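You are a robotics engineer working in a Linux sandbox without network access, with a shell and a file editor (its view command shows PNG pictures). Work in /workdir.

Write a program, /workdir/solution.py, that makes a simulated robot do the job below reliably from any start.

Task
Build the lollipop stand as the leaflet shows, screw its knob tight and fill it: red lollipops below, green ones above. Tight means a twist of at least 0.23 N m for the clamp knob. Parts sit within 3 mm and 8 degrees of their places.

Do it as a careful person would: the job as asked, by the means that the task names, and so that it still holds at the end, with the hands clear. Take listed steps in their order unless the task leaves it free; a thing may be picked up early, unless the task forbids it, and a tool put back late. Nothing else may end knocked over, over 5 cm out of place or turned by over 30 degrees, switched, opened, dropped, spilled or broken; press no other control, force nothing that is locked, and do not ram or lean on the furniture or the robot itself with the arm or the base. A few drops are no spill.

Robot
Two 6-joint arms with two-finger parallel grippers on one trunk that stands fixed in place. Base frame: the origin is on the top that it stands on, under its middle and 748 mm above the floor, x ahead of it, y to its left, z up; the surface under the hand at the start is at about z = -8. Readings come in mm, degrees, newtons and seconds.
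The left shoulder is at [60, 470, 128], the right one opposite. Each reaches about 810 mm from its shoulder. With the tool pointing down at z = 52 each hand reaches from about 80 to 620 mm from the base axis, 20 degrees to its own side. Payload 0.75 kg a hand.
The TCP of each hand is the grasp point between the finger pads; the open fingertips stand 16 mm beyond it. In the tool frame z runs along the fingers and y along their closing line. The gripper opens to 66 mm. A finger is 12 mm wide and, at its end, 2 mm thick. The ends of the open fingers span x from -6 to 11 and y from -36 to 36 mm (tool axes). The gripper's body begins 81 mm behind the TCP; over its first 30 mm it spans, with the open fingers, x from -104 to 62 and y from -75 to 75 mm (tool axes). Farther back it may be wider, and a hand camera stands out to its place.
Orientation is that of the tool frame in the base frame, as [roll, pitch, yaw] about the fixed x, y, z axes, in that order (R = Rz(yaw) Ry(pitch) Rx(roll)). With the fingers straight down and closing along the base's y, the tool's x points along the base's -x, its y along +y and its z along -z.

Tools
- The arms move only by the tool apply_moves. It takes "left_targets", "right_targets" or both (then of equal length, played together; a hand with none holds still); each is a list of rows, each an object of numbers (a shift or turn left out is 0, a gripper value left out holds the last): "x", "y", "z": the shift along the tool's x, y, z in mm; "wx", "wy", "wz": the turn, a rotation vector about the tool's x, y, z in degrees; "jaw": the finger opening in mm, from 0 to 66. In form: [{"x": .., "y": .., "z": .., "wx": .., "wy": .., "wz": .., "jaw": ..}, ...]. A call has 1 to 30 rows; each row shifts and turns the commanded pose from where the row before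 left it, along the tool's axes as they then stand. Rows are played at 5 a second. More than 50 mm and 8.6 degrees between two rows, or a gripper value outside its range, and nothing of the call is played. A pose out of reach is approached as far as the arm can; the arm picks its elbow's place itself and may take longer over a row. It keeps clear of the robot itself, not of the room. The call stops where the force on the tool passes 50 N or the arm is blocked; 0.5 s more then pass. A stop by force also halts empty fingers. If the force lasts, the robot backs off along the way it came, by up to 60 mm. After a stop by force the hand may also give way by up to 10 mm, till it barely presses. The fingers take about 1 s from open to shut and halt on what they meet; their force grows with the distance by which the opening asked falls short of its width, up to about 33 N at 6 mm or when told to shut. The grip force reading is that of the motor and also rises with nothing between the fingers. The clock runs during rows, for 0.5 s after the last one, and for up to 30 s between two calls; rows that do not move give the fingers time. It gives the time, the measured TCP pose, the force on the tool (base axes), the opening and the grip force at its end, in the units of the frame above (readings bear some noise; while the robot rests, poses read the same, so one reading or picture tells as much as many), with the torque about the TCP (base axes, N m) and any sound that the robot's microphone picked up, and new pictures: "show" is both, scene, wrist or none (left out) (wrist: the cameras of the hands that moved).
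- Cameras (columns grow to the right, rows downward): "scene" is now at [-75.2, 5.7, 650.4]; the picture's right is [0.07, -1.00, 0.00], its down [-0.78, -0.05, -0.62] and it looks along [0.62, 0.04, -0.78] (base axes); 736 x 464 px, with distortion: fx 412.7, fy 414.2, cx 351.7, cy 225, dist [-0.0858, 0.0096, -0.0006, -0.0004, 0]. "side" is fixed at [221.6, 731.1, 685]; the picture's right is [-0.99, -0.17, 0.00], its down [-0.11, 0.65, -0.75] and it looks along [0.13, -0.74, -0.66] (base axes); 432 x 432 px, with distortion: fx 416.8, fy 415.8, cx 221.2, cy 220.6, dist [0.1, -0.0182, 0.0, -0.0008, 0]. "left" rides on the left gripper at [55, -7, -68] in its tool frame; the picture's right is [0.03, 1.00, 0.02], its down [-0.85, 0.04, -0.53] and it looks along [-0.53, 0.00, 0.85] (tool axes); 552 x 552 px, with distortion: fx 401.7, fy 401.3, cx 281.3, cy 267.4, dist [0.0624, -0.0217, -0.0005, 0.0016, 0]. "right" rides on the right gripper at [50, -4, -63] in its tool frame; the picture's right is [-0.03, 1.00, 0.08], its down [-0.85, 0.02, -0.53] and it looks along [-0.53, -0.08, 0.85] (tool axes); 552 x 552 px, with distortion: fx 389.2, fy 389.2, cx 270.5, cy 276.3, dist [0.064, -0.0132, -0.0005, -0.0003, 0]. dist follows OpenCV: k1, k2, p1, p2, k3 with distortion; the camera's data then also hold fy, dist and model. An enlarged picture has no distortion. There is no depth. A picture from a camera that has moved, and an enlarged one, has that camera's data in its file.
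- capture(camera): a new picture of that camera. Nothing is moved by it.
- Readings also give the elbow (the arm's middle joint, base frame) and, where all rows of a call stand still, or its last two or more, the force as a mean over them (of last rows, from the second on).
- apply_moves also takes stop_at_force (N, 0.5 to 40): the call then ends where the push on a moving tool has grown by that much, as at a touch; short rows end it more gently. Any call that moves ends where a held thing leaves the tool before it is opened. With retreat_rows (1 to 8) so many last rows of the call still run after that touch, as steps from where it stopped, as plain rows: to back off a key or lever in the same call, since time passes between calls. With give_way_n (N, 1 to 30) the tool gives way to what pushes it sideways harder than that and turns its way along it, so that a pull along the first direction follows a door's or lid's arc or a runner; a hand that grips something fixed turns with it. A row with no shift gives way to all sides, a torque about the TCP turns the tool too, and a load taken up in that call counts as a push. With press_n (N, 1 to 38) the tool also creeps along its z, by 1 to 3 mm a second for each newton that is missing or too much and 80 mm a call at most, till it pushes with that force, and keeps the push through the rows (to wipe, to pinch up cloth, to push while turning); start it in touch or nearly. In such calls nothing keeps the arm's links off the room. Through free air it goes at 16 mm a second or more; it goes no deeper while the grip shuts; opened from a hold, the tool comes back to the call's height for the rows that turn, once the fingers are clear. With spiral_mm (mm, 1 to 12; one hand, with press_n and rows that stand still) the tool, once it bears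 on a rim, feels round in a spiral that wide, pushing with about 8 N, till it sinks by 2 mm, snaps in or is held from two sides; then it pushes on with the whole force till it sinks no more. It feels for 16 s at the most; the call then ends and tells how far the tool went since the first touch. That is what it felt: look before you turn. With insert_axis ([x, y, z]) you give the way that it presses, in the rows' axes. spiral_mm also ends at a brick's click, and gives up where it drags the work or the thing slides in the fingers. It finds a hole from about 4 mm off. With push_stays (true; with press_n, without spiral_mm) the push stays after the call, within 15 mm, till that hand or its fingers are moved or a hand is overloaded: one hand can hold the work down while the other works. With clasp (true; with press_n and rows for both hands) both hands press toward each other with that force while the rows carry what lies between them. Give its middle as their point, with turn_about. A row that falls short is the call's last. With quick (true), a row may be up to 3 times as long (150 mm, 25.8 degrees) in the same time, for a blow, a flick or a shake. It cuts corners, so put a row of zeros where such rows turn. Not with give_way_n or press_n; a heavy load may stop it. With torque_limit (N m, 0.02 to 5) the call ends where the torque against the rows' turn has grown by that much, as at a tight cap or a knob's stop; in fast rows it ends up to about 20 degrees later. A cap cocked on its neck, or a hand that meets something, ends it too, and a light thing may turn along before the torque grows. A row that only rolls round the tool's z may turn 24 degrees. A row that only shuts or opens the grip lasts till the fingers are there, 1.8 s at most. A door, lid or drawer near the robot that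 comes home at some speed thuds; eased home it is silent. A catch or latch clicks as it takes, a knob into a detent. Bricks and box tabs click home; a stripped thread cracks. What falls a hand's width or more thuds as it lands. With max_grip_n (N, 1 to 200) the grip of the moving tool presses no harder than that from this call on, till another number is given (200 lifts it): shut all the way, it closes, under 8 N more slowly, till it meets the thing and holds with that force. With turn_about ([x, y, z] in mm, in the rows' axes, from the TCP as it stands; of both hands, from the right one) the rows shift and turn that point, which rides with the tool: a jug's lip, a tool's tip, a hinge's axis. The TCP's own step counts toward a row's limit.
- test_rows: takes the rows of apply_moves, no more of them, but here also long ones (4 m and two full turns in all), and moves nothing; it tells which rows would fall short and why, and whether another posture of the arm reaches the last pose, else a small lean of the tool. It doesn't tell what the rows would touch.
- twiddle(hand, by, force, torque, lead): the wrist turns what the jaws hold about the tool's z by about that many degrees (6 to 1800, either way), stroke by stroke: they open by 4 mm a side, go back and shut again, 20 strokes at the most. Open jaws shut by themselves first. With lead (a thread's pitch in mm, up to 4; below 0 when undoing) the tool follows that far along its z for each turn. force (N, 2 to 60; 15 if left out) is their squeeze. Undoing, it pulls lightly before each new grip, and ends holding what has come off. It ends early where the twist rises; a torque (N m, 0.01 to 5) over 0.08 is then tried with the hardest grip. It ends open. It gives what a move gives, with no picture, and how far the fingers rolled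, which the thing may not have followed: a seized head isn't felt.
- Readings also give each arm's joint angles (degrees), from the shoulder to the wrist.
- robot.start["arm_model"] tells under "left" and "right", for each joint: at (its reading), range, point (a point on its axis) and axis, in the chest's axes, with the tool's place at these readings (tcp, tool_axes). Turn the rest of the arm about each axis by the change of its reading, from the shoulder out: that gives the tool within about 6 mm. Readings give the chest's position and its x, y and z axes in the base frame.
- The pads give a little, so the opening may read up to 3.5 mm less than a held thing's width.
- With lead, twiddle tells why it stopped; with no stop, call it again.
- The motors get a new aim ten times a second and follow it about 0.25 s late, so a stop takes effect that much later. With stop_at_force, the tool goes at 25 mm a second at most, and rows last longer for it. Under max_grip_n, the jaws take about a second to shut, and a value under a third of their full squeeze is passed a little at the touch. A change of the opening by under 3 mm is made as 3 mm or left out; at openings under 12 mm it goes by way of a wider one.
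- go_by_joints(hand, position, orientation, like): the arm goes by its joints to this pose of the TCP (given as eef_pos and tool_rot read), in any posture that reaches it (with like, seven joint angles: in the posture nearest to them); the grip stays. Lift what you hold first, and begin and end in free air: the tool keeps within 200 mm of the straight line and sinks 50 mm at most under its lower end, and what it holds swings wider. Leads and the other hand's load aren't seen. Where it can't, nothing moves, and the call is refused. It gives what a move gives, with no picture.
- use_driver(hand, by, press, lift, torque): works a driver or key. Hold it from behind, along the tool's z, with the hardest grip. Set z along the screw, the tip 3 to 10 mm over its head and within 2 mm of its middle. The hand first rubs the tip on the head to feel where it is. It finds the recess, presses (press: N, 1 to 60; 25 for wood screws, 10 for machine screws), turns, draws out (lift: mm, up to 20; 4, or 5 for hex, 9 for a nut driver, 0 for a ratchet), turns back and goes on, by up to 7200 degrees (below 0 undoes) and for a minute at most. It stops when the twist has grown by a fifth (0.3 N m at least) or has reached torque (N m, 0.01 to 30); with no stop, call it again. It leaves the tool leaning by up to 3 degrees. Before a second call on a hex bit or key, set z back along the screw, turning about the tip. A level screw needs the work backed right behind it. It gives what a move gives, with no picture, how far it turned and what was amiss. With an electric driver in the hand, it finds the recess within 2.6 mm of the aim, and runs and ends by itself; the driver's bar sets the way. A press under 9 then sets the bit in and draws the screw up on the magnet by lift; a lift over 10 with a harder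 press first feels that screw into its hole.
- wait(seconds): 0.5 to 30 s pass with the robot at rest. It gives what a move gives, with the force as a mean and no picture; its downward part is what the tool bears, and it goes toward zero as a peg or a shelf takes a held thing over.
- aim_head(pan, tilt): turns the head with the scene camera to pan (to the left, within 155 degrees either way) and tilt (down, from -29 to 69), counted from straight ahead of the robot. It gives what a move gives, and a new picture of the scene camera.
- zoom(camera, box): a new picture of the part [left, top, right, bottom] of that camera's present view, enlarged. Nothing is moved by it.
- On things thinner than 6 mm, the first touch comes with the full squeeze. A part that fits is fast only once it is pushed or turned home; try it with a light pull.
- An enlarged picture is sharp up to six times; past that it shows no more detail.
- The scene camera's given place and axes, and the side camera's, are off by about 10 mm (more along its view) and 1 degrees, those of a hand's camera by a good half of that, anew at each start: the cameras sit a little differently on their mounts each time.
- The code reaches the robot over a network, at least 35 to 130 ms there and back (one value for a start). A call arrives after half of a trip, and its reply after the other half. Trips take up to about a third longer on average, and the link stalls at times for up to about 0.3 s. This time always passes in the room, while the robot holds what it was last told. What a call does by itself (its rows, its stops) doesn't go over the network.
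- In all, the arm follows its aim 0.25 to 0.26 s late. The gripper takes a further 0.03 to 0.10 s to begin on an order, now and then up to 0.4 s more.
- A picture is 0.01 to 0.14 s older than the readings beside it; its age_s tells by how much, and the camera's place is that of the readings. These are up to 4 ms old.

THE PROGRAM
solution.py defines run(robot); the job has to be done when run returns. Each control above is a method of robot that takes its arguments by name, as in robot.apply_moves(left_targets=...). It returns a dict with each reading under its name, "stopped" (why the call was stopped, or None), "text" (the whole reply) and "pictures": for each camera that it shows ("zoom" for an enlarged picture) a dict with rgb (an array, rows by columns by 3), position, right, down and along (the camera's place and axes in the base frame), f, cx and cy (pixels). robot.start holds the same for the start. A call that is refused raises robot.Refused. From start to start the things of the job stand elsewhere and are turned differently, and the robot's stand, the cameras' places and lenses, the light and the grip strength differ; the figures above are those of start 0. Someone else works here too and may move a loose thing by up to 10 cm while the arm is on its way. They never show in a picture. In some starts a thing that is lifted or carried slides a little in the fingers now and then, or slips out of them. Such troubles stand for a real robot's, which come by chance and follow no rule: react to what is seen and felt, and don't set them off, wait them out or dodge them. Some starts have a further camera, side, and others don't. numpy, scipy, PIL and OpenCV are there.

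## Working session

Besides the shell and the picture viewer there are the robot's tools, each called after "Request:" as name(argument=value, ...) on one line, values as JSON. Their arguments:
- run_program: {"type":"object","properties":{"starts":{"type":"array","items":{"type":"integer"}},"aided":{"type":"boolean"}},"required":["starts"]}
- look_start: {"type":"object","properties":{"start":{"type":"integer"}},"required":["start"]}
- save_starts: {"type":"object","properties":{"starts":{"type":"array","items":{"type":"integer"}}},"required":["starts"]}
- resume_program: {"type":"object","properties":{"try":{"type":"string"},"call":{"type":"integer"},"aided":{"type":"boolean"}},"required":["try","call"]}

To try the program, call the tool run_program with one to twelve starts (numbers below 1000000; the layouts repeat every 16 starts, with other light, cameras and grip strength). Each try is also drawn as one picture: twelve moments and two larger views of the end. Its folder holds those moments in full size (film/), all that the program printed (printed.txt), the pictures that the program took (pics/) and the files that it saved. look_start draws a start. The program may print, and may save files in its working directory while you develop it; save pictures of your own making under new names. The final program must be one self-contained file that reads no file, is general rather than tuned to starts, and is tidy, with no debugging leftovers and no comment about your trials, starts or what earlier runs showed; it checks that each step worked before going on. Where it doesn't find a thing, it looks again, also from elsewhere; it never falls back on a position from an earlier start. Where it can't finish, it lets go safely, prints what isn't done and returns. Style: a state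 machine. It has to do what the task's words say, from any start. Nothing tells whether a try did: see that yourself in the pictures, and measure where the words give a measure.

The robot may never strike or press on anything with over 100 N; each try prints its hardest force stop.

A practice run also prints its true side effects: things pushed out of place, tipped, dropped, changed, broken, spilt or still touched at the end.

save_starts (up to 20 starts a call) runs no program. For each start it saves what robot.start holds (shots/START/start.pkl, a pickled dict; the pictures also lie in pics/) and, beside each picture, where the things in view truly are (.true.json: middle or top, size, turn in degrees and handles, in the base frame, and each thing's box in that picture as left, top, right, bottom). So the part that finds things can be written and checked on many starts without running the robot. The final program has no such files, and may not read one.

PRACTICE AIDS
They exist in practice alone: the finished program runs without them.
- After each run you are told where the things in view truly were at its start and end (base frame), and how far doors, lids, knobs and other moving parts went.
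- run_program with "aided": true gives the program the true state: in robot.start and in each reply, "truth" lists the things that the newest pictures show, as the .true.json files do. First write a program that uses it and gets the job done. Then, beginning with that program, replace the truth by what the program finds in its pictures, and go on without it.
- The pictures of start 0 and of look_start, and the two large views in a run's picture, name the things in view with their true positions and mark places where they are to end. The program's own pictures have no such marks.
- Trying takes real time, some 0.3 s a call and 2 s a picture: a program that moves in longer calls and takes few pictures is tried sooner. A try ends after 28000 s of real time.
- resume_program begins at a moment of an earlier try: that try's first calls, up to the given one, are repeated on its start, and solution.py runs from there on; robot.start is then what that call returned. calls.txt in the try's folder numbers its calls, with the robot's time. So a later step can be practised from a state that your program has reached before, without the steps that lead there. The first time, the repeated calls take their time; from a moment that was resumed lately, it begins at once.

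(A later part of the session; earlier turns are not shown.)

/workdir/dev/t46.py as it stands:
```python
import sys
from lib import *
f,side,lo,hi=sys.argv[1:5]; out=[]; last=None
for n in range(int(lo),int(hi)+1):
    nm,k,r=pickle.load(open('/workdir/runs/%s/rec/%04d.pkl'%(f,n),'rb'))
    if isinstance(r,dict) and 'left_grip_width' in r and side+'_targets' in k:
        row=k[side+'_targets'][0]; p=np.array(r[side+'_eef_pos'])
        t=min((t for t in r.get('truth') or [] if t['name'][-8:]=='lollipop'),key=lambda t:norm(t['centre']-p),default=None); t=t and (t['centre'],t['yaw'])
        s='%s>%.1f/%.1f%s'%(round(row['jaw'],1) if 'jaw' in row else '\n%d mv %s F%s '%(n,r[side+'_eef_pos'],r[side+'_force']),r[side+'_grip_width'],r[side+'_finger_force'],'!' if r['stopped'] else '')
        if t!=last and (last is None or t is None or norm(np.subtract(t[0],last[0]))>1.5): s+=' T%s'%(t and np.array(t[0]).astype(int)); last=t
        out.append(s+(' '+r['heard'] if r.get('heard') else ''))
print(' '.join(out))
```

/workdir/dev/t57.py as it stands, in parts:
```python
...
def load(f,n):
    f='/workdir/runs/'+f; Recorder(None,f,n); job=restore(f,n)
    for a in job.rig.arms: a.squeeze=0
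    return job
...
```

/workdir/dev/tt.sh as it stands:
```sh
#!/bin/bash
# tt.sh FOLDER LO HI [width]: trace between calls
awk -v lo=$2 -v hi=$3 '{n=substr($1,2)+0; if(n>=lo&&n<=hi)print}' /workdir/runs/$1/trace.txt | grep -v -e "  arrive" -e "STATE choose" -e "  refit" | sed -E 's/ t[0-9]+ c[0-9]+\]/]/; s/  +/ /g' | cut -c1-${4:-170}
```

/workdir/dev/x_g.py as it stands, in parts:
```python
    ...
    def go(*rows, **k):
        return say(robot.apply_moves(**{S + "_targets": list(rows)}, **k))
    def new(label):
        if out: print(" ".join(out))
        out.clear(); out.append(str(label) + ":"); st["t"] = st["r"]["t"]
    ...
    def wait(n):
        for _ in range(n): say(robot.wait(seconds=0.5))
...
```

```bash
cd /workdir/dev; cat xg.sh x_g.py x3.py; python3 - <<'E'
import pickle
t=0
for n in range(1200,1212):
    nm,k,r=pickle.load(open('/workdir/runs/068_start15/rec/%04d.pkl'%n,'rb'))
    print(n,k,round(r['t']-t,1),r['left_grip_width'],r['left_finger_force'],(r['stopped'] or '')[:50],r.get('heard')); t=r['t']
E
./tt.sh 068_start140 1205 1280 230; OMP_NUM_THREADS=1 python3 t46.py 068_start140 right 1210 1250; ls ../runs | sed -n '/^0[456]/p' | tr '\n' ' '
```

```text
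#!/bin/bash
# xg.sh SIDE < body
cd /workdir/dev; (sed "s/SIDE/\"$1\"/; s/if Z else/if 1 else/" x_g.py; cat) > ../solution.py
import numpy as np
def run(robot):
    S = SIDE
    st = {"t": robot.start["t"], "r": robot.start}
    out = []
    def say(r, tag=""):
        out.append("%s[%.1f] %.1f/%.1f%s" % (tag, r["t"] - st["t"], r[S + "_grip_width"], r[S + "_finger_force"], ("!" if r["stopped"] else "") + (" z%.1f" % r[S + "_eef_pos"][2] if Z else ""))); st["r"] = r
        return r
    def go(*rows, **k):
        return say(robot.apply_moves(**{S + "_targets": list(rows)}, **k))
    def new(label):
        if out: print(" ".join(out))
        out.clear(); out.append(str(label) + ":"); st["t"] = st["r"]["t"]
    pan, tilt = robot.start["head pan, tilt"]
    def sample(n):
        for _ in range(n): say(robot.aim_head(pan=pan, tilt=tilt))
    def wait(n):
        for _ in range(n): say(robot.wait(seconds=0.5))
    import cv2
    ims = []
    def pic():
        ims.append(cv2.resize(robot.zoom(camera=S, box=[150, 100, 410, 360])["pictures"]["zoom"]["rgb"][..., ::-1], (480, 480)))
        rows = [np.hstack((ims + [0 * ims[0]] * 3)[i:i + 3]) for i in range(0, len(ims), 3)]
        cv2.imwrite("m.png", np.vstack(rows))
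    def gap():
        im = robot.capture(camera=S)["pictures"][S]["rgb"].astype(float)
        row = im[258:262].mean(0); v = row.max(1); c = 283
        lo = np.median(np.r_[v[c - 150:c - 60].min(), v[c + 60:c + 150].min()])
        th = 105
        l = 150 + np.argmin(v[150:c - 10] > th); l += np.argmax(v[l:c] > th)
        r = 420 - np.argmin(v[420:c + 10:-1] > th); r -= np.argmax(v[r:c:-1] > th)
        l -= (v[l] - th) / max(v[l] - v[l - 1], 1); r += (v[r] - th) / max(v[r] - v[r + 1], 1)
        return r - l

def snapshot(obj): pass
def checkpoint(obj): pass
def run(robot):
    robot = Recorder(robot); job = Job(robot); sv = job.survey
    job.calibrate(); job.look(); job.choose(); job.inspect()
    todo = [t for kind in LOLLIPOPS for t in sorted(sv.loose(kind), key=lambda t: -Crowd([t]).gap(sv.around(t), 50) + 0.1 * norm(t.place - (300, 0, 0)))[:2]]
    for thing in todo:
        job.thing = thing
        try:
            job.inspect()
            plan = Planner(job.rig, job.thing).plan()
            if not plan: continue
            job.take, job.leave = plan
            arm = job.arm; width = job.take.grasp.width; out = []
            def say(tag=""): out.append("%s%.1f/%.1f" % (tag, arm.opening - width, arm.reply[arm.side + "_finger_force"]))
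            job.close_on(job.thing, job.take); say("|")
            at = arm.tool
            for k in range(4):
                try:
                    arm.slide(shift(45 * Z) @ at); arm.slide(shift(10 * Z) @ at, FAST); say()
                    arm.slide(shift(1 * Z) @ at, GENTLE); say()
                except Setback as e:
                    say("!")
                    arm.slide(shift(1 * Z) @ at, GENTLE); say()
                arm.grip(job.take.opening)
                if k < 3:
                    arm.clasp(width); say("|")
            print(job.thing.kind, job.thing.place.round(), arm.side[0], "%.1f" % width, " ".join(out))
            job.rig.withdraw(arm)
        except Setback as e:
            print(thing.kind, e, arm.opening - width); job.recover()
    job.rig.park()
1200 {'left_targets': [{'jaw': 24.099999999999998}]} 1762.9 23.8 2.1 stopped in row 1 (left hand): the held thing left  None
1201 {'left_targets': [{'jaw': 28.8}]} 1.0 28.9 0.1  None
1202 {'left_targets': [{'jaw': 25.9}]} 1.3 25.8 0.0  None
1203 {'left_targets': [{'jaw': 23.7}]} 1.6 23.5 2.3 stopped in row 1 (left hand): the held thing left  None
1204 {'left_targets': [{'jaw': 28.5}]} 1.0 28.6 0.0  None
1205 {'left_targets': [{'jaw': 25.6}]} 1.2 25.5 0.1  None
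1206 {'left_targets': [{'jaw': 23.4}]} 1.5 23.5 0.1 stopped in row 1 (left hand): the held thing left  None
1207 {'left_targets': [{'jaw': 28.5}]} 0.8 28.6 0.0  None
1208 {'left_targets': [{'jaw': 25.6}]} 1.2 25.5 0.0  None
1209 {'left_targets': [{'jaw': 23.4}]} 1.3 22.4 0.0  None
1210 {'left_targets': [{'jaw': 27.4}]} 1.0 27.5 0.0  None
1211 {'left_targets': [{'jaw': 24.5}]} 0.8 24.5 0.0  None
[1205] view right 2 0.88
[1208] head green [157.98 -66. 6.58] [0.92 0.98 0.98]
[1208] inspect green [158.61 -68.9 6.5 ] [ 0.13 0.1 -0.09] [ 0.12 -0.98 0.15] 0.72 -67.81 3 0.67
[1208] STATE plan
[1208] plan green takes 1 direct 0.00 tried 0 ('right', (0.0), array([159., -69., 7.]), array([-0.26, 0.57, -0.78])) ('right', (0.0), array([325., 52., 180.]), array([ 0.71, 0.05, -0.7 ])) axis [-0.64 -0.31 -0.7 ] width 24.35 way 
[1208] STATE pick
[1212] spot [0.42 1.06 0. ] 0.72
[1220] grip 26.20 24.35 2.50
[1221] STATE aim
[1223] SETBACK the right fingers no longer feel the green 
[1223] STATE recover
[1223] STATE check_load
[1224] spot [ 0.67 -2.51 -0.24] 0.36
[1224] STATE look
[1228] stand [-0.02 0. 0. ] 0.02 0.63
[1229] find green [ 368.58 -429.09 6.55] [-0.81 -0.57 0.13] 0.77
[1229] STATE replan
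[1229] STATE aim
[1233] view left 0 0.93
[1236] view left 1 0.85
[1240] stand [-0. 0.02 0. ] -0.11 0.61
[1240] measured [-0.06 0.14 -1.05] [0.53 0.6 0.6 ] 3 0.14
[1240] SETBACK the green is not to be seen at its seat 
[1240] STATE recover
[1240] STATE check_load
[1241] spot [ 0.16 -1.68 -1.51] 0.08
[1241] STATE release
[1242] STATE verify
[1244] view left 1 0.90
[1248] stand [-0. 0. 0.] 0.03 0.62
[1248] measured [ 0.18 -0.78 2.75] [-0.85 -0.23 0.48] 3 0.17
[1248] SETBACK the green is not to be seen at its seat 
[1248] STATE recover
[1248] STATE look
[1254] stand [ 0.03 -0.03 0. ] 0.13 0.63
[1254] STATE inspect
[1255] view right 1 0.95
[1258] view right 2 0.76
[1261] head green [411.37 -25.14 6.58] [0.98 0.94 0.95]
[1261] inspect green [411.83 -24.45 6.76] [-0.05 0.19 0.15] [-0.46 -0.89 -0.01] 1.28 -88.84 3 0.65
[1261] STATE plan
[1261] plan green takes 13 direct 0.67 tried 0 ('right', (0.45), array([412., -24., 7.]), array([ 0.03, 0.39, -0.92])) ('right', (0.23), array([275., 62., 180.]), array([ 0.85, 0.39, -0.36])) axis [-0.73 -0.58 -0.36] width 25.09 w
[1261] STATE pick
[1265] spot [0.67 0.66 0. ] 0.74

1211 mv [181.5, -105.6, 59.4] F[0.6, 0.8, -3.9] >43.0/0.0 T[158 -39   1] 
1213 mv [172.0, -80.1, 22.8] F[-1.9, -4.7, 3.4] >43.0/0.2 
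1214 mv [169.4, -72.8, 14.4] F[-2.0, -5.4, 2.6] >43.0/0.0 29.3>29.0/0.1 26.9>26.5/1.6 31.5>31.5/0.1 28.5>28.5/0.0 26.4>26.2/2.8 27.2>26.2/2.5 
1221 mv [167.9, -71.1, 65.3] F[0.0, 0.5, -6.0] >25.8/1.0 T[155 -42  51] 
1223 mv [258.3, -206.9, 524.5] F[0.8, 1.6, -2.1] >25.8/0.4 T[ 276 -196  498] 
1226 mv [316.1, -466.6, 358.9] F[5.3, 1.0, 5.2] >25.5/0.0 T[ 391 -415    2] thud, thud 
1231 mv [318.6, 49.2, 225.9] F[-2.2, -10.1, -2.5] >25.5/0.0 T[319   2 151] 42.3>42.5/0.1 
1250 mv [315.1, -466.0, 357.3] F[5.0, 0.4, 4.8] >42.5/0.1 T[ 394 -413    1]
040_start119 041_start0 041_start119 041_start124 041_start139 041_start15 041_start5 042_start119 042_start15 042_start160 042_start162 042_start164 042_start165 042_start166 042_start172 043_start119 044_start119 044_start162 046_start119 046_start148 046_start15 046_start162 046_start163 046_start166 046_start174 046_start179 047_start119 047_start15 047_start162 047_start166 048_start166 049_start119 050_start119 051_start119 052_start119 053_start119 054_start119 055_start119 056_start119 057_start166 058_start166 059_start119 060_start119 061_start119 061_start15 061_start162 061_start163 062_start119 062_start15 062_start162 062_start166 063_start119 064_start119 065_start119 066_start119 067_start119 067_start148 067_start15 067_start162 067_start163 067_start166 067_start174 067_start179 068_start119 068_start140 068_start141 068_start142 068_start143 068_start148 068_start15 068_start174 
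```

```bash
cd /workdir/dev; ./xg.sh right <<'E'
    def o(): return st["r"][S + "_grip_width"]
    def quiet(*rows):
        st["r"] = robot.apply_moves(**{S + "_targets": list(rows)})
    for sweep, low in enumerate((26.5, 26.5, 25.5, 25.5, 26.5)):
        new(sweep)
        for base in np.arange(29.5, low - 0.1, -1):
            quiet({"jaw": base + 4})
            quiet({"jaw": base})
            b = o(); out.append("| %.1f/%.1f" % (b, st["r"][S + "_finger_force"])); st["t"] = st["r"]["t"]
            go({"jaw": b - 2.2, "x": 0.1}, {"jaw": b - 1.2, "x": -0.1})
            wait(2)
    new("")
E
sed -i 's/(" z%.1f" % r\[S + "_eef_pos"\]\[2\] if 1 else "")/""/' ../solution.py
```

```text
(no output)
```

Request:
resume_program(try="047_start119", call=151)

```text
start 119: the program ran to its end; ended at 289 s after 110 calls; force stops 0; side effects: ls red broken; picture: runs/069_start119/film.png
truly, at the start (base frame, mm): large tier middle [157.0, 258.0, 9.0], turned 68.0 degrees; small tier middle [284.0, -103.0, 9.0], turned -99.0 degrees; spacer sleeve middle [307.0, -244.0, 16.0], turned 158.0 degrees; red lollipop middle [404.0, 244.0, 22.0], turned -49.0 degrees; green lollipop middle [359.0, 86.0, 3.0], turned 37.0 degrees; green lollipop middle [369.0, 479.0, 3.0], turned -77.0 degrees; red lollipop middle [464.0, 319.0, 3.0], turned -117.0 degrees; green lollipop middle [86.0, -43.0, 3.0], turned 24.0 degrees; red lollipop middle [371.0, 66.0, 9.0], turned -73.0 degrees; green lollipop middle [392.0, -253.0, 3.0], turned 154.0 degrees; red lollipop middle [263.0, -352.0, 3.0], turned -124.0 degrees; clamp knob middle [193.0, -109.0, 9.0], turned 174.0 degrees; lollipop stand foot middle [277.0, 44.0, 74.0], turned -124.0 degrees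; lollipop holder middle [415.0, -163.0, 18.0], turned -70.0 degrees; lollipop holder middle [374.0, 254.0, 14.0], turned -85.0 degrees; leaflet middle [634.0, 155.0, 133.0], turned -81.0 degrees
truly, at the end (base frame, mm): large tier middle [157.0, 258.0, 9.0], turned 68.0 degrees; small tier middle [284.0, -103.0, 9.0], turned -99.0 degrees; spacer sleeve middle [307.0, -244.0, 16.0], turned 158.0 degrees; red lollipop middle [404.0, 244.0, 22.0], turned -49.0 degrees; green lollipop middle [359.0, 86.0, 3.0], turned 37.0 degrees; green lollipop middle [369.0, 479.0, 3.0], turned -77.0 degrees; red lollipop middle [464.0, 319.0, 3.0], turned -117.0 degrees; green lollipop middle [86.0, -43.0, 3.0], turned 24.0 degrees; red lollipop middle [371.0, 66.0, 9.0], turned -73.0 degrees; green lollipop middle [392.0, -253.0, 3.0], turned 154.0 degrees; red lollipop middle [261.0, -353.0, 3.0], turned -123.0 degrees; clamp knob middle [193.0, -109.0, 9.0], turned 174.0 degrees; lollipop holder middle [415.0, -163.0, 18.0], turned -70.0 degrees; lollipop holder middle [374.0, 254.0, 14.0], turned -85.0 degrees; lollipop stand foot middle [277.0, 44.0, 74.0], turned -124.0 degrees
0: | 30.0/0.0 [1.0] 27.0/0.1 [2.1] 27.0/0.1 [3.1] 27.0/0.1 | 29.0/0.0 [1.0] 26.3/0.8 [2.1] 26.3/0.6 [3.2] 26.3/1.1 | 27.2/0.1 [1.0] 25.0/2.1 [2.1] 25.0/2.2 [3.2] 25.0/2.4 | 26.9/0.1 [0.9] 24.6/2.2 [2.0] 24.6/2.5 [3.1] 24.6/2.5
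1: | 29.6/0.1 [1.0] 26.7/0.0 [2.0] 26.7/0.1 [3.1] 26.7/0.1 | 28.6/0.1 [1.0] 25.7/0.2 [2.1] 25.7/0.8 [3.1] 25.7/0.4 | 27.8/0.1 [1.0] 25.2/1.5 [2.1] 25.2/1.5 [3.1] 25.1/1.0 | 26.1/0.0 [1.5] 25.1/0.0 [2.6] 25.1/0.0 [3.7] 25.1/0.1
2: | 29.1/0.0 [0.9] 26.1/0.0 [2.0] 26.1/0.1 [3.1] 26.1/0.1 | 28.1/0.1 [1.0] 25.1/0.0 [2.0] 25.1/0.1 [3.1] 25.1/0.0 | 27.0/0.0 [1.0] 24.1/0.1 [2.1] 24.1/0.0 [3.1] 24.1/0.0 | 26.1/0.1 [1.0] 23.1/0.0 [2.1] 23.1/0.0 [3.1] 23.1/0.1 | 25.1/0.0 [0.9] 22.1/0.0 [2.0] 22.1/0.0 [3.1] 22.1/0.1
3: | 29.1/0.1 [1.0] 26.1/0.1 [2.0] 26.1/0.0 [3.1] 26.1/0.0 | 28.1/0.2 [1.0] 25.1/0.0 [2.1] 25.1/0.1 [3.1] 25.1/0.0 | 27.0/0.2 [1.0] 24.1/0.0 [2.1] 24.1/0.1 [3.1] 24.1/0.1 | 26.1/0.0 [1.0] 23.1/0.0 [2.1] 23.1/0.1 [3.1] 23.1/0.1 | 25.1/0.1 [1.0] 22.1/0.2 [2.1] 22.1/0.0 [3.2] 22.1/0.1
4: | 29.1/0.1 [0.9] 26.1/0.0 [2.0] 26.1/0.1 [3.1] 26.1/0.1 | 28.1/0.0 [1.0] 25.1/0.0 [2.0] 25.1/0.1 [3.1] 25.1/0.1 | 27.0/0.1 [1.0] 24.1/0.1 [2.0] 24.1/0.1 [3.1] 24.1/0.2 | 26.1/0.0 [1.5] 23.1/0.0 [2.6] 23.1/0.1 [3.6] 23.1/0.0
```

```bash
cd /workdir/dev; OMP_NUM_THREADS=1 python3 t46.py 067_start179 left 163 170; ./xg.sh left <<'E'
    def o(): return st["r"][S + "_grip_width"]
    def f(): return st["r"][S + "_finger_force"]
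    def quiet(*rows):
        t = st["r"]["t"]; st["r"] = robot.apply_moves(**{S + "_targets": list(rows)}); return st["r"]["t"] - t
    for mode in ("trick", "plain", "trick", "plain"):
      for low in (27, 26, 25):
        new(mode)
        for base in (28, low, low, low, low):
            quiet({"jaw": base + 4})
            quiet({"jaw": base})
            b = o(); fb = f()
            d = quiet({"jaw": b - 2.2, "x": 0.1}, {"jaw": b - 1.2, "x": -0.1}) if mode == "trick" else quiet({"jaw": b - 2.1})
            out.append("| %.1f/%.0f [%.1f] e%.1f/%.1f%s" % (b, fb, d, o() - b + 3, f(), "!" if st["r"]["stopped"] else ""))
    new("")
E
```

```text
163 mv [305.1, -12.8, 30.7] F[1.8, -3.7, -5.7] >40.9/0.1 T[331 -19   2] 
164 mv [304.2, -12.0, 20.4] F[0.8, -3.2, 3.1] >40.9/0.2 
165 mv [305.3, -12.5, 28.9] F[-1.1, 0.4, -5.1] >40.9/0.0 
166 mv [304.6, -11.3, 19.6] F[1.3, -2.9, 3.3] >40.9/0.0 28.1>28.1/0.1 25.9>25.3/0.8 30.3>30.3/0.1 27.3>27.3/0.2
```

Request:
resume_program(try="067_start179", call=166)

```text
start 179: the program ran to its end; ended at 421 s after 180 calls; force stops 0; side effects: ls red is still touched; picture: runs/070_start179/film.png
truly, at the start (base frame, mm): large tier middle [135.0, 247.0, 8.0], turned -16.0 degrees; small tier middle [233.0, -121.0, 8.0], turned -7.0 degrees; spacer sleeve middle [93.0, -101.0, 14.0], turned 22.0 degrees; red lollipop middle [433.0, 370.0, 2.0], turned 16.0 degrees; green lollipop middle [112.0, 58.0, 2.0], turned 149.0 degrees; green lollipop middle [356.0, 167.0, 2.0], turned 53.0 degrees; red lollipop middle [331.0, -19.0, 2.0], turned 113.0 degrees; green lollipop middle [249.0, -309.0, 2.0], turned -153.0 degrees; red lollipop middle [485.0, 156.0, 2.0], turned -1.0 degrees; green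 lollipop middle [478.0, -309.0, 2.0], turned -53.0 degrees; red lollipop middle [214.0, -388.0, 6.0], turned 180.0 degrees; clamp knob middle [397.0, -91.0, 8.0], turned -134.0 degrees; lollipop holder middle [335.0, -171.0, 12.0], turned -86.0 degrees; lollipop stand foot middle [237.0, 30.0, 67.0], turned -42.0 degrees; lollipop holder middle [361.0, 257.0, 12.0], turned -69.0 degrees; leaflet middle [594.0, 57.0, 120.0], turned -86.0 degrees
truly, at the end (base frame, mm): large tier middle [135.0, 247.0, 8.0], turned -16.0 degrees; small tier middle [233.0, -121.0, 8.0], turned -7.0 degrees; spacer sleeve middle [93.0, -101.0, 14.0], turned 22.0 degrees; red lollipop middle [433.0, 370.0, 2.0], turned 16.0 degrees; green lollipop middle [112.0, 58.0, 2.0], turned 149.0 degrees; green lollipop middle [356.0, 167.0, 2.0], turned 53.0 degrees; red lollipop middle [336.0, -25.0, 2.0], turned 101.0 degrees; green lollipop middle [249.0, -309.0, 2.0], turned -153.0 degrees; red lollipop middle [485.0, 156.0, 2.0], turned -1.0 degrees; green lollipop middle [478.0, -309.0, 2.0], turned -53.0 degrees; red lollipop middle [214.0, -388.0, 6.0], turned 180.0 degrees; clamp knob middle [397.0, -91.0, 8.0], turned -134.0 degrees; lollipop stand foot middle [237.0, 30.0, 67.0], turned -42.0 degrees; lollipop holder middle [335.0, -171.0, 12.0], turned -86.0 degrees; lollipop holder middle [361.0, 257.0, 12.0], turned -69.0 degrees; leaflet middle [594.0, 57.0, 120.0], turned -86.0 degrees
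trick: | 28.1/0 [1.1] e0.2/0.9 | 27.4/0 [1.0] e0.4/2.0 | 26.8/0 [1.0] e0.8/1.8 | 26.6/0 [1.1] e0.4/1.9 | 26.8/0 [1.0] e0.3/0.6
trick: | 27.6/0 [1.0] e0.0/0.3 | 26.1/0 [1.1] e0.7/2.1 | 25.8/0 [1.0] e0.9/3.1 | 25.6/0 [1.0] e1.0/2.7 | 25.9/0 [1.1] e0.3/1.3
trick: | 27.9/0 [1.1] e0.2/0.2 | 25.5/0 [1.0] e0.6/2.4 | 25.1/0 [1.6] e1.7/0.0 | 24.9/0 [1.0] e0.3/0.6 | 25.2/0 [1.0] e0.1/0.1
plain: | 28.3/0 [1.4] e0.0/0.1 | 27.3/0 [0.9] e0.0/0.1 | 27.3/0 [1.4] e0.0/0.1 | 27.1/0 [1.3] e0.3/0.2 | 26.8/0 [1.3] e0.0/0.1
plain: | 28.1/0 [1.3] e0.0/0.1 | 25.9/0 [1.4] e0.0/0.1 | 25.9/0 [1.3] e0.0/0.0 | 25.9/0 [1.4] e0.0/0.0 | 25.9/0 [0.9] e0.0/0.1
plain: | 28.5/0 [1.3] e0.0/0.0 | 25.2/0 [0.9] e0.0/0.1 | 25.2/0 [1.4] e0.0/0.0 | 25.2/0 [1.4] e0.0/0.0 | 25.2/0 [0.9] e0.0/0.0
trick: | 28.2/0 [1.1] e0.0/0.1 | 27.1/0 [1.0] e0.0/0.1 | 27.1/0 [1.0] e0.0/0.1 | 27.1/0 [1.1] e0.0/0.0 | 27.1/0 [1.0] e0.0/0.1
trick: | 28.2/0 [1.1] e0.0/0.0 | 26.2/0 [1.1] e0.0/0.0 | 26.2/0 [1.0] e0.0/0.2 | 26.2/0 [1.0] e0.0/0.0 | 26.2/0 [1.0] e0.0/0.0
trick: | 28.2/0 [1.1] e0.0/0.1 | 25.2/0 [1.6] e2.6/0.0 | 24.6/0 [1.1] e0.2/1.3 | 25.1/0 [1.5] e3.0/0.0 | 24.6/0 [1.1] e0.2/0.4
plain: | 27.4/0 [0.8] e0.0/0.0 | 27.0/0 [1.3] e0.0/0.1 | 27.0/0 [1.4] e0.0/0.0 | 27.0/0 [1.3] e0.0/0.1 | 27.0/0 [1.3] e0.0/0.1
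plain: | 28.1/0 [1.4] e0.0/0.1 | 25.9/0 [1.4] e0.0/0.1 | 25.9/0 [0.9] e0.0/0.1 | 25.9/0 [1.3] e0.0/0.1 | 25.9/0 [1.3] e0.0/0.0
plain: | 28.1/0 [0.9] e0.0/0.1 | 25.1/0 [0.9] e0.0/0.1 | 25.1/0 [1.4] e0.0/0.1 | 25.1/0 [1.4] e0.0/0.0 | 24.8/0 [0.8] e0.1/0.6
```

```bash
cd /workdir/dev; ./xg.sh right <<'E'
    def o(): return st["r"][S + "_grip_width"]
    def f(): return st["r"][S + "_finger_force"]
    def quiet(*rows):
        t = st["r"]["t"]; st["r"] = robot.apply_moves(**{S + "_targets": list(rows)}); return st["r"]["t"] - t
    rng = np.random.default_rng(1)
    for base in (27.6, 27.3, 27.0, 26.7, 26.4, 26.1, 25.8):
        new(base)
        for n in range(12):
            for _ in range(12):
                quiet({"jaw": base + 3 + int(rng.integers(2, 9))})
                quiet({"jaw": base + 3.2})
                quiet({"jaw": o() - 3})
                if abs(o() - base) < 0.2: break
            else: continue
            b = o()
            d = quiet({"jaw": b - 2.1})
            out.append("%.1f/%.1f%s" % (o() - b + 3, f(), "!" if st["r"]["stopped"] else ""))
            if f() > 6 or (f() < 0.4 and o() - b + 3 > 0.5):
                out.append("EVENT %.1f" % d); new(""); return
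    new("")
E
```

```text
(no output)
```

Request:
resume_program(try="047_start119", call=151)

```text
start 119: the program ran to its end; ended at 2522 s after 2251 calls; force stops 0; side effects: ls red broken; picture: runs/071_start119/film.png
truly, at the start (base frame, mm): large tier middle [157.0, 258.0, 9.0], turned 68.0 degrees; small tier middle [284.0, -103.0, 9.0], turned -99.0 degrees; spacer sleeve middle [307.0, -244.0, 16.0], turned 158.0 degrees; red lollipop middle [404.0, 244.0, 22.0], turned -49.0 degrees; green lollipop middle [359.0, 86.0, 3.0], turned 37.0 degrees; green lollipop middle [369.0, 479.0, 3.0], turned -77.0 degrees; red lollipop middle [464.0, 319.0, 3.0], turned -117.0 degrees; green lollipop middle [86.0, -43.0, 3.0], turned 24.0 degrees; red lollipop middle [371.0, 66.0, 9.0], turned -73.0 degrees; green lollipop middle [392.0, -253.0, 3.0], turned 154.0 degrees; red lollipop middle [263.0, -352.0, 3.0], turned -124.0 degrees; clamp knob middle [193.0, -109.0, 9.0], turned 174.0 degrees; lollipop stand foot middle [277.0, 44.0, 74.0], turned -124.0 degrees; lollipop holder middle [415.0, -163.0, 18.0], turned -70.0 degrees; lollipop holder middle [374.0, 254.0, 14.0], turned -85.0 degrees; leaflet middle [634.0, 155.0, 133.0], turned -81.0 degrees
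truly, at the end (base frame, mm): large tier middle [157.0, 258.0, 9.0], turned 68.0 degrees; small tier middle [284.0, -103.0, 9.0], turned -99.0 degrees; spacer sleeve middle [307.0, -244.0, 16.0], turned 158.0 degrees; red lollipop middle [404.0, 244.0, 22.0], turned -49.0 degrees; green lollipop middle [359.0, 86.0, 3.0], turned 37.0 degrees; green lollipop middle [369.0, 479.0, 3.0], turned -77.0 degrees; red lollipop middle [464.0, 319.0, 3.0], turned -117.0 degrees; green lollipop middle [86.0, -43.0, 3.0], turned 24.0 degrees; red lollipop middle [371.0, 66.0, 9.0], turned -73.0 degrees; green lollipop middle [392.0, -253.0, 3.0], turned 154.0 degrees; red lollipop middle [261.0, -356.0, 3.0], turned -121.0 degrees; clamp knob middle [193.0, -109.0, 9.0], turned 174.0 degrees; lollipop holder middle [415.0, -163.0, 18.0], turned -70.0 degrees; lollipop holder middle [374.0, 254.0, 14.0], turned -85.0 degrees; lollipop stand foot middle [277.0, 44.0, 74.0], turned -124.0 degrees
27.6:
27.3:
27.0: 0.6/1.8!
26.7: 0.7/2.4! 0.9/2.7! 0.9/3.7! 0.9/2.5! 0.9/3.4! 0.9/3.3! 0.9/3.3 0.9/3.1! 0.9/3.0!
26.4: 0.9/3.1! 1.1/3.7 1.1/3.8 1.1/3.7 1.0/3.7 1.0/3.7 1.1/4.0 0.9/3.4! 0.9/2.6! 0.9/3.4! 1.0/3.6! 1.1/3.7
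26.1: 1.1/3.2 1.3/3.8 1.3/4.1 1.2/4.7 1.1/3.6 1.1/3.4! 1.1/3.0 1.1/3.4
25.8: 1.1/3.6
```

```bash
cd /workdir/dev; ./xg.sh left <<'E'
    from collections import Counter
    def o(): return st["r"][S + "_grip_width"]
    def f(): return st["r"][S + "_finger_force"]
    def quiet(*rows):
        t = st["r"]["t"]; st["r"] = robot.apply_moves(**{S + "_targets": list(rows)}); return st["r"]["t"] - t
    C = Counter(); D = Counter()
    for n in range(110):
        quiet({"jaw": 64})
        while o() > 18:
            b = o(); d = quiet({"jaw": b - 2.1}); e = round(o() - b + 3, 1)
            C[e] += 1; D[round(d, 1)] += 1
            if abs(e) > 0.35: print(n, b, round(d, 1), e, f(), st["r"]["stopped"])
    print(sorted(C.items())); print(sorted(D.items()))
E
head -c 600 ../runs/071_start119/calls.txt; wc ../runs/071_start119/calls.txt
```

```text
1 1.3 s aim_head
2 2.1 s go_by_joints
3 3.9 s apply_moves
4 6.1 s apply_moves
5 6.9 s go_by_joints
6 10.1 s apply_moves
7 12.9 s apply_moves
8 13.0 s capture
9 13.1 s zoom
10 13.2 s zoom
11 13.4 s zoom
12 13.5 s zoom
13 13.7 s zoom
14 13.8 s zoom
15 13.9 s zoom
16 14.1 s zoom
17 14.2 s zoom
18 14.5 s test_rows
19 17.3 s apply_moves
20 17.4 s capture
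21 17.6 s test_rows
22 19.6 s apply_moves
23 19.6 s capture
24 19.8 s test_rows
25 22.0 s apply_moves
26 22.1 s capture
27 22.2 s test_rows
28 26.4 s apply_moves
29 26.5 s capture
30 26.7 s test_rows
31 29.5 s apply_moves
32 29.5 s capture
33 29.7  2402  9608 59900 ../runs/071_start119/calls.txt
```

Request:
resume_program(try="047_start119", call=151)

```text
start 119: the program did not end by itself; ended at 32558 s after 41121 calls; force stops 0; side effects: none; picture: runs/072_start119/film.png
truly, at the start (base frame, mm): large tier middle [157.0, 258.0, 9.0], turned 68.0 degrees; small tier middle [284.0, -103.0, 9.0], turned -99.0 degrees; spacer sleeve middle [307.0, -244.0, 16.0], turned 158.0 degrees; red lollipop middle [404.0, 244.0, 22.0], turned -49.0 degrees; green lollipop middle [359.0, 86.0, 3.0], turned 37.0 degrees; green lollipop middle [369.0, 479.0, 3.0], turned -77.0 degrees; red lollipop middle [464.0, 319.0, 3.0], turned -117.0 degrees; green lollipop middle [86.0, -43.0, 3.0], turned 24.0 degrees; red lollipop middle [371.0, 66.0, 9.0], turned -73.0 degrees; green lollipop middle [392.0, -253.0, 3.0], turned 154.0 degrees; red lollipop middle [263.0, -352.0, 3.0], turned -124.0 degrees; clamp knob middle [193.0, -109.0, 9.0], turned 174.0 degrees; lollipop stand foot middle [277.0, 44.0, 74.0], turned -124.0 degrees; lollipop holder middle [415.0, -163.0, 18.0], turned -70.0 degrees; lollipop holder middle [374.0, 254.0, 14.0], turned -85.0 degrees; leaflet middle [634.0, 155.0, 133.0], turned -81.0 degrees
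truly, at the end (base frame, mm): large tier middle [157.0, 258.0, 9.0], turned 68.0 degrees; small tier middle [284.0, -103.0, 9.0], turned -99.0 degrees; spacer sleeve middle [307.0, -244.0, 16.0], turned 158.0 degrees; red lollipop middle [404.0, 244.0, 22.0], turned -49.0 degrees; green lollipop middle [359.0, 86.0, 3.0], turned 37.0 degrees; green lollipop middle [369.0, 479.0, 3.0], turned -77.0 degrees; red lollipop middle [464.0, 319.0, 3.0], turned -117.0 degrees; green lollipop middle [86.0, -43.0, 3.0], turned 24.0 degrees; red lollipop middle [371.0, 66.0, 9.0], turned -73.0 degrees; green lollipop middle [392.0, -253.0, 3.0], turned 154.0 degrees; red lollipop middle [263.0, -352.0, 3.0], turned -124.0 degrees; clamp knob middle [193.0, -109.0, 9.0], turned 174.0 degrees; lollipop holder middle [415.0, -163.0, 18.0], turned -70.0 degrees; lollipop holder middle [374.0, 254.0, 14.0], turned -85.0 degrees; lollipop stand foot middle [277.0, 44.0, 74.0], turned -124.0 degrees
one
0 66.0 0.8 3.0 0.1 None
0 66.0 0.8 3.0 0.2 None
0 66.0 0.8 3.0 0.1 None
0 66.0 0.8 3.0 0.1 None
0 66.0 0.8 3.0 0.1 None
0 66.0 0.7 3.0 0.1 None
0 66.0 0.8 3.0 0.0 None
0 66.0 0.8 3.0 0.2 None
0 66.0 0.8 3.0 0.1 None
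0 66.0 0.8 3.0 0.2 None
0 66.0 0.8 3.0 0.1 None
0 66.0 0.8 3.0 0.0 None
0 66.0 0.8 3.0 0.0 None
0 66.0 0.7 3.0 0.1 None
0 66.0 0.8 3.0 0.1 None
0 66.0 0.8 3.0 0.2 None
0 66.0 0.8 3.0 0.1 None
0 66.0 0.8 3.0 0.0 None
0 66.0 0.8 3.0 0.1 None
0 66.0 0.8 3.0 0.1 None
0 66.0 0.8 3.0 0.1 None
0 66.0 0.7 3.0 0.0 None
0 66.0 0.8 3.0 0.0 None
0 66.0 0.8 3.0 0.0 None
0 66.0 0.8 3.0 0.1 None
0 66.0 0.8 3.0 0.1 None
0 66.0 0.8 3.0 0.1 None
0 66.0 0.8 3.0 0.1 None
0 66.0 0.7 3.0 0.1 None
0 66.0 0.8 3.0 0.0 None
0 66.0 0.8 3.0 0.1 None
0 66.0 0.8 3.0 0.1 None
0 66.0 0.8 3.0 0.0 None
0 66.0 0.8 3.0 0.1 None
0 66.0 0.8 3.0 0.0 None
0 66.0 0.8 3.0 0.0 None
0 66.0 0.8 3.0 0.0 None
0 66.0 0.8 3.0 0.0 None
0 66.0 0.7 3.0 0.0 None
0 66.0 0.8 3.0 0.1 None
0 66.0 0.8 3.0 0.1 None
0 66.0 0.8 3.0 0.0 None
0 66.0 0.8 3.0 0.2 None
0 66.0 0.8 3.0 0.1 None
0 66.0 0.8 3.0 0.0 None
0 66.0 0.7 3.0 0.1 None
0 66.0 0.8 3.0 0.0 None
0 66.0 0.8 3.0 0.0 None
0 66.0 0.8 3.0 0.1 None
0 66.0 0.8 3.0 0.1 None
0 66.0 0.8 3.0 0.0 None
0 66.0 0.8 3.0 0.0 None
0 66.0 0.7 3.0 0.0 None
0 66.0 0.8 3.0 0.0 None
0 66.0 0.8 3.0 0.1 None
0 66.0 0.8 3.0 0.0 None
0 66.0 0.8 3.0 0.1 None
0 66.0 0.8 3.0 0.0 None
0 66.0 0.8 3.0 0.0 None
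0 66.0 0.8 3.0 0.0 None
0 66.0 0.7 3.0 0.1 None
0 66.0 0.8 3.0 0.0 None
0 66.0 0.8 3.0 0.2 None
0 66.0 0.8 3.0 0.0 None
0 66.0 0.8 3.0 0.0 None
0 66.0 0.8 3.0 0.0 None
0 66.0 0.8 3.0 0.1 None
0 66.0 0.7 3.0 0.0 None
0 66.0 0.8 3.0 0.0 None
0 66.0 0.8 3.0 0.0 None
0 66.0 0.8 3.0 0.0 None
0 66.0 0.8 3.0 0.1 None
0 66.0 0.8 3.0 0.0 None
0 66.0 0.8 3.0 0.0 None
0 66.0 0.7 3.0 0.0 None
0 66.0 0.8 3.0 0.0 None
0 66.0 0.8 3.0 0.1 None
0 66.0 0.8 3.0 0.0 None
0 66.0 0.8 3.0 0.1 None
0 66.0 0.8 3.0 0.1 None
0 66.0 0.8 3.0 0.0 None
0 66.0 0.8 3.0 0.2 None
0 66.0 0.7 3.0 0.1 None
0 66.0 0.8 3.0 0.0 None
0 66.0 0.8 3.0 0.0 None
0 66.0 0.8 3.0 0.1 None
0 66.0 0.8 3.0 0.1 None
0 66.0 0.8 3.0 0.0 None
0 66.0 0.8 3.0 0.0 None
0 66.0 0.8 3.0 0.1 None
0 66.0 0.8 3.0 0.1 None
0 66.0 0.7 3.0 0.1 None
0 66.0 0.8 3.0 0.0 None
0 66.0 0.8 3.0 0.0 None
0 66.0 0.8 3.0 0.1 None
0 66.0 0.8 3.0 0.1 None
0 66.0 0.8 3.0 0.0 None
0 66.0 0.8 3.0 0.0 None
0 66.0 0.8 3.0 0.1 None
0 66.0 0.8 3.0 0.1 None
0 66.0 0.8 3.0 0.1 None
0 66.0 0.7 3.0 0.1 None
0 66.0 0.8 3.0 0.0 None
0 66.0 0.8 3.0 0.0 None
```

```bash
cd /workdir/dev; rm -f ../runs/072_start119/printed.txt; sed -i 's/quiet({"jaw": 64})/quiet({"jaw": 57})/; s/while o() > 18:/for _ in range(13):/; s/if abs(e) > 0.35: print/if abs(e) > 0.35 and C[e] < 6: print/' ../solution.py; tail -12 ../solution.py
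```

```text
    def o(): return st["r"][S + "_grip_width"]
    def f(): return st["r"][S + "_finger_force"]
    def quiet(*rows):
        t = st["r"]["t"]; st["r"] = robot.apply_moves(**{S + "_targets": list(rows)}); return st["r"]["t"] - t
    C = Counter(); D = Counter()
    for n in range(110):
        quiet({"jaw": 57})
        for _ in range(13):
            b = o(); d = quiet({"jaw": b - 2.1}); e = round(o() - b + 3, 1)
            C[e] += 1; D[round(d, 1)] += 1
            if abs(e) > 0.35 and C[e] < 6: print(n, b, round(d, 1), e, f(), st["r"]["stopped"])
    print(sorted(C.items())); print(sorted(D.items()))
```

Request:
resume_program(try="047_start119", call=151)

```text
start 119: the program ran to its end; ended at 2012 s after 1540 calls; force stops 0; side effects: none; picture: runs/073_start119/film.png
truly, at the start (base frame, mm): large tier middle [157.0, 258.0, 9.0], turned 68.0 degrees; small tier middle [284.0, -103.0, 9.0], turned -99.0 degrees; spacer sleeve middle [307.0, -244.0, 16.0], turned 158.0 degrees; red lollipop middle [404.0, 244.0, 22.0], turned -49.0 degrees; green lollipop middle [359.0, 86.0, 3.0], turned 37.0 degrees; green lollipop middle [369.0, 479.0, 3.0], turned -77.0 degrees; red lollipop middle [464.0, 319.0, 3.0], turned -117.0 degrees; green lollipop middle [86.0, -43.0, 3.0], turned 24.0 degrees; red lollipop middle [371.0, 66.0, 9.0], turned -73.0 degrees; green lollipop middle [392.0, -253.0, 3.0], turned 154.0 degrees; red lollipop middle [263.0, -352.0, 3.0], turned -124.0 degrees; clamp knob middle [193.0, -109.0, 9.0], turned 174.0 degrees; lollipop stand foot middle [277.0, 44.0, 74.0], turned -124.0 degrees; lollipop holder middle [415.0, -163.0, 18.0], turned -70.0 degrees; lollipop holder middle [374.0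, 254.0, 14.0], turned -85.0 degrees; leaflet middle [634.0, 155.0, 133.0], turned -81.0 degrees
truly, at the end (base frame, mm): large tier middle [157.0, 258.0, 9.0], turned 68.0 degrees; small tier middle [284.0, -103.0, 9.0], turned -99.0 degrees; spacer sleeve middle [307.0, -244.0, 16.0], turned 158.0 degrees; red lollipop middle [404.0, 244.0, 22.0], turned -49.0 degrees; green lollipop middle [359.0, 86.0, 3.0], turned 37.0 degrees; green lollipop middle [369.0, 479.0, 3.0], turned -77.0 degrees; red lollipop middle [464.0, 319.0, 3.0], turned -117.0 degrees; green lollipop middle [86.0, -43.0, 3.0], turned 24.0 degrees; red lollipop middle [371.0, 66.0, 9.0], turned -73.0 degrees; green lollipop middle [392.0, -253.0, 3.0], turned 154.0 degrees; red lollipop middle [263.0, -352.0, 3.0], turned -124.0 degrees; clamp knob middle [193.0, -109.0, 9.0], turned 174.0 degrees; lollipop holder middle [415.0, -163.0, 18.0], turned -70.0 degrees; lollipop holder middle [374.0, 254.0, 14.0], turned -85.0 degrees; lollipop stand foot middle [277.0, 44.0, 74.0], turned -124.0 degrees
[(-0.2, 110), (0.0, 1100), (0.1, 220)]
[(0.7, 7), (0.8, 322), (0.9, 1), (1.2, 100), (1.3, 953), (1.4, 46), (1.5, 1)]
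```

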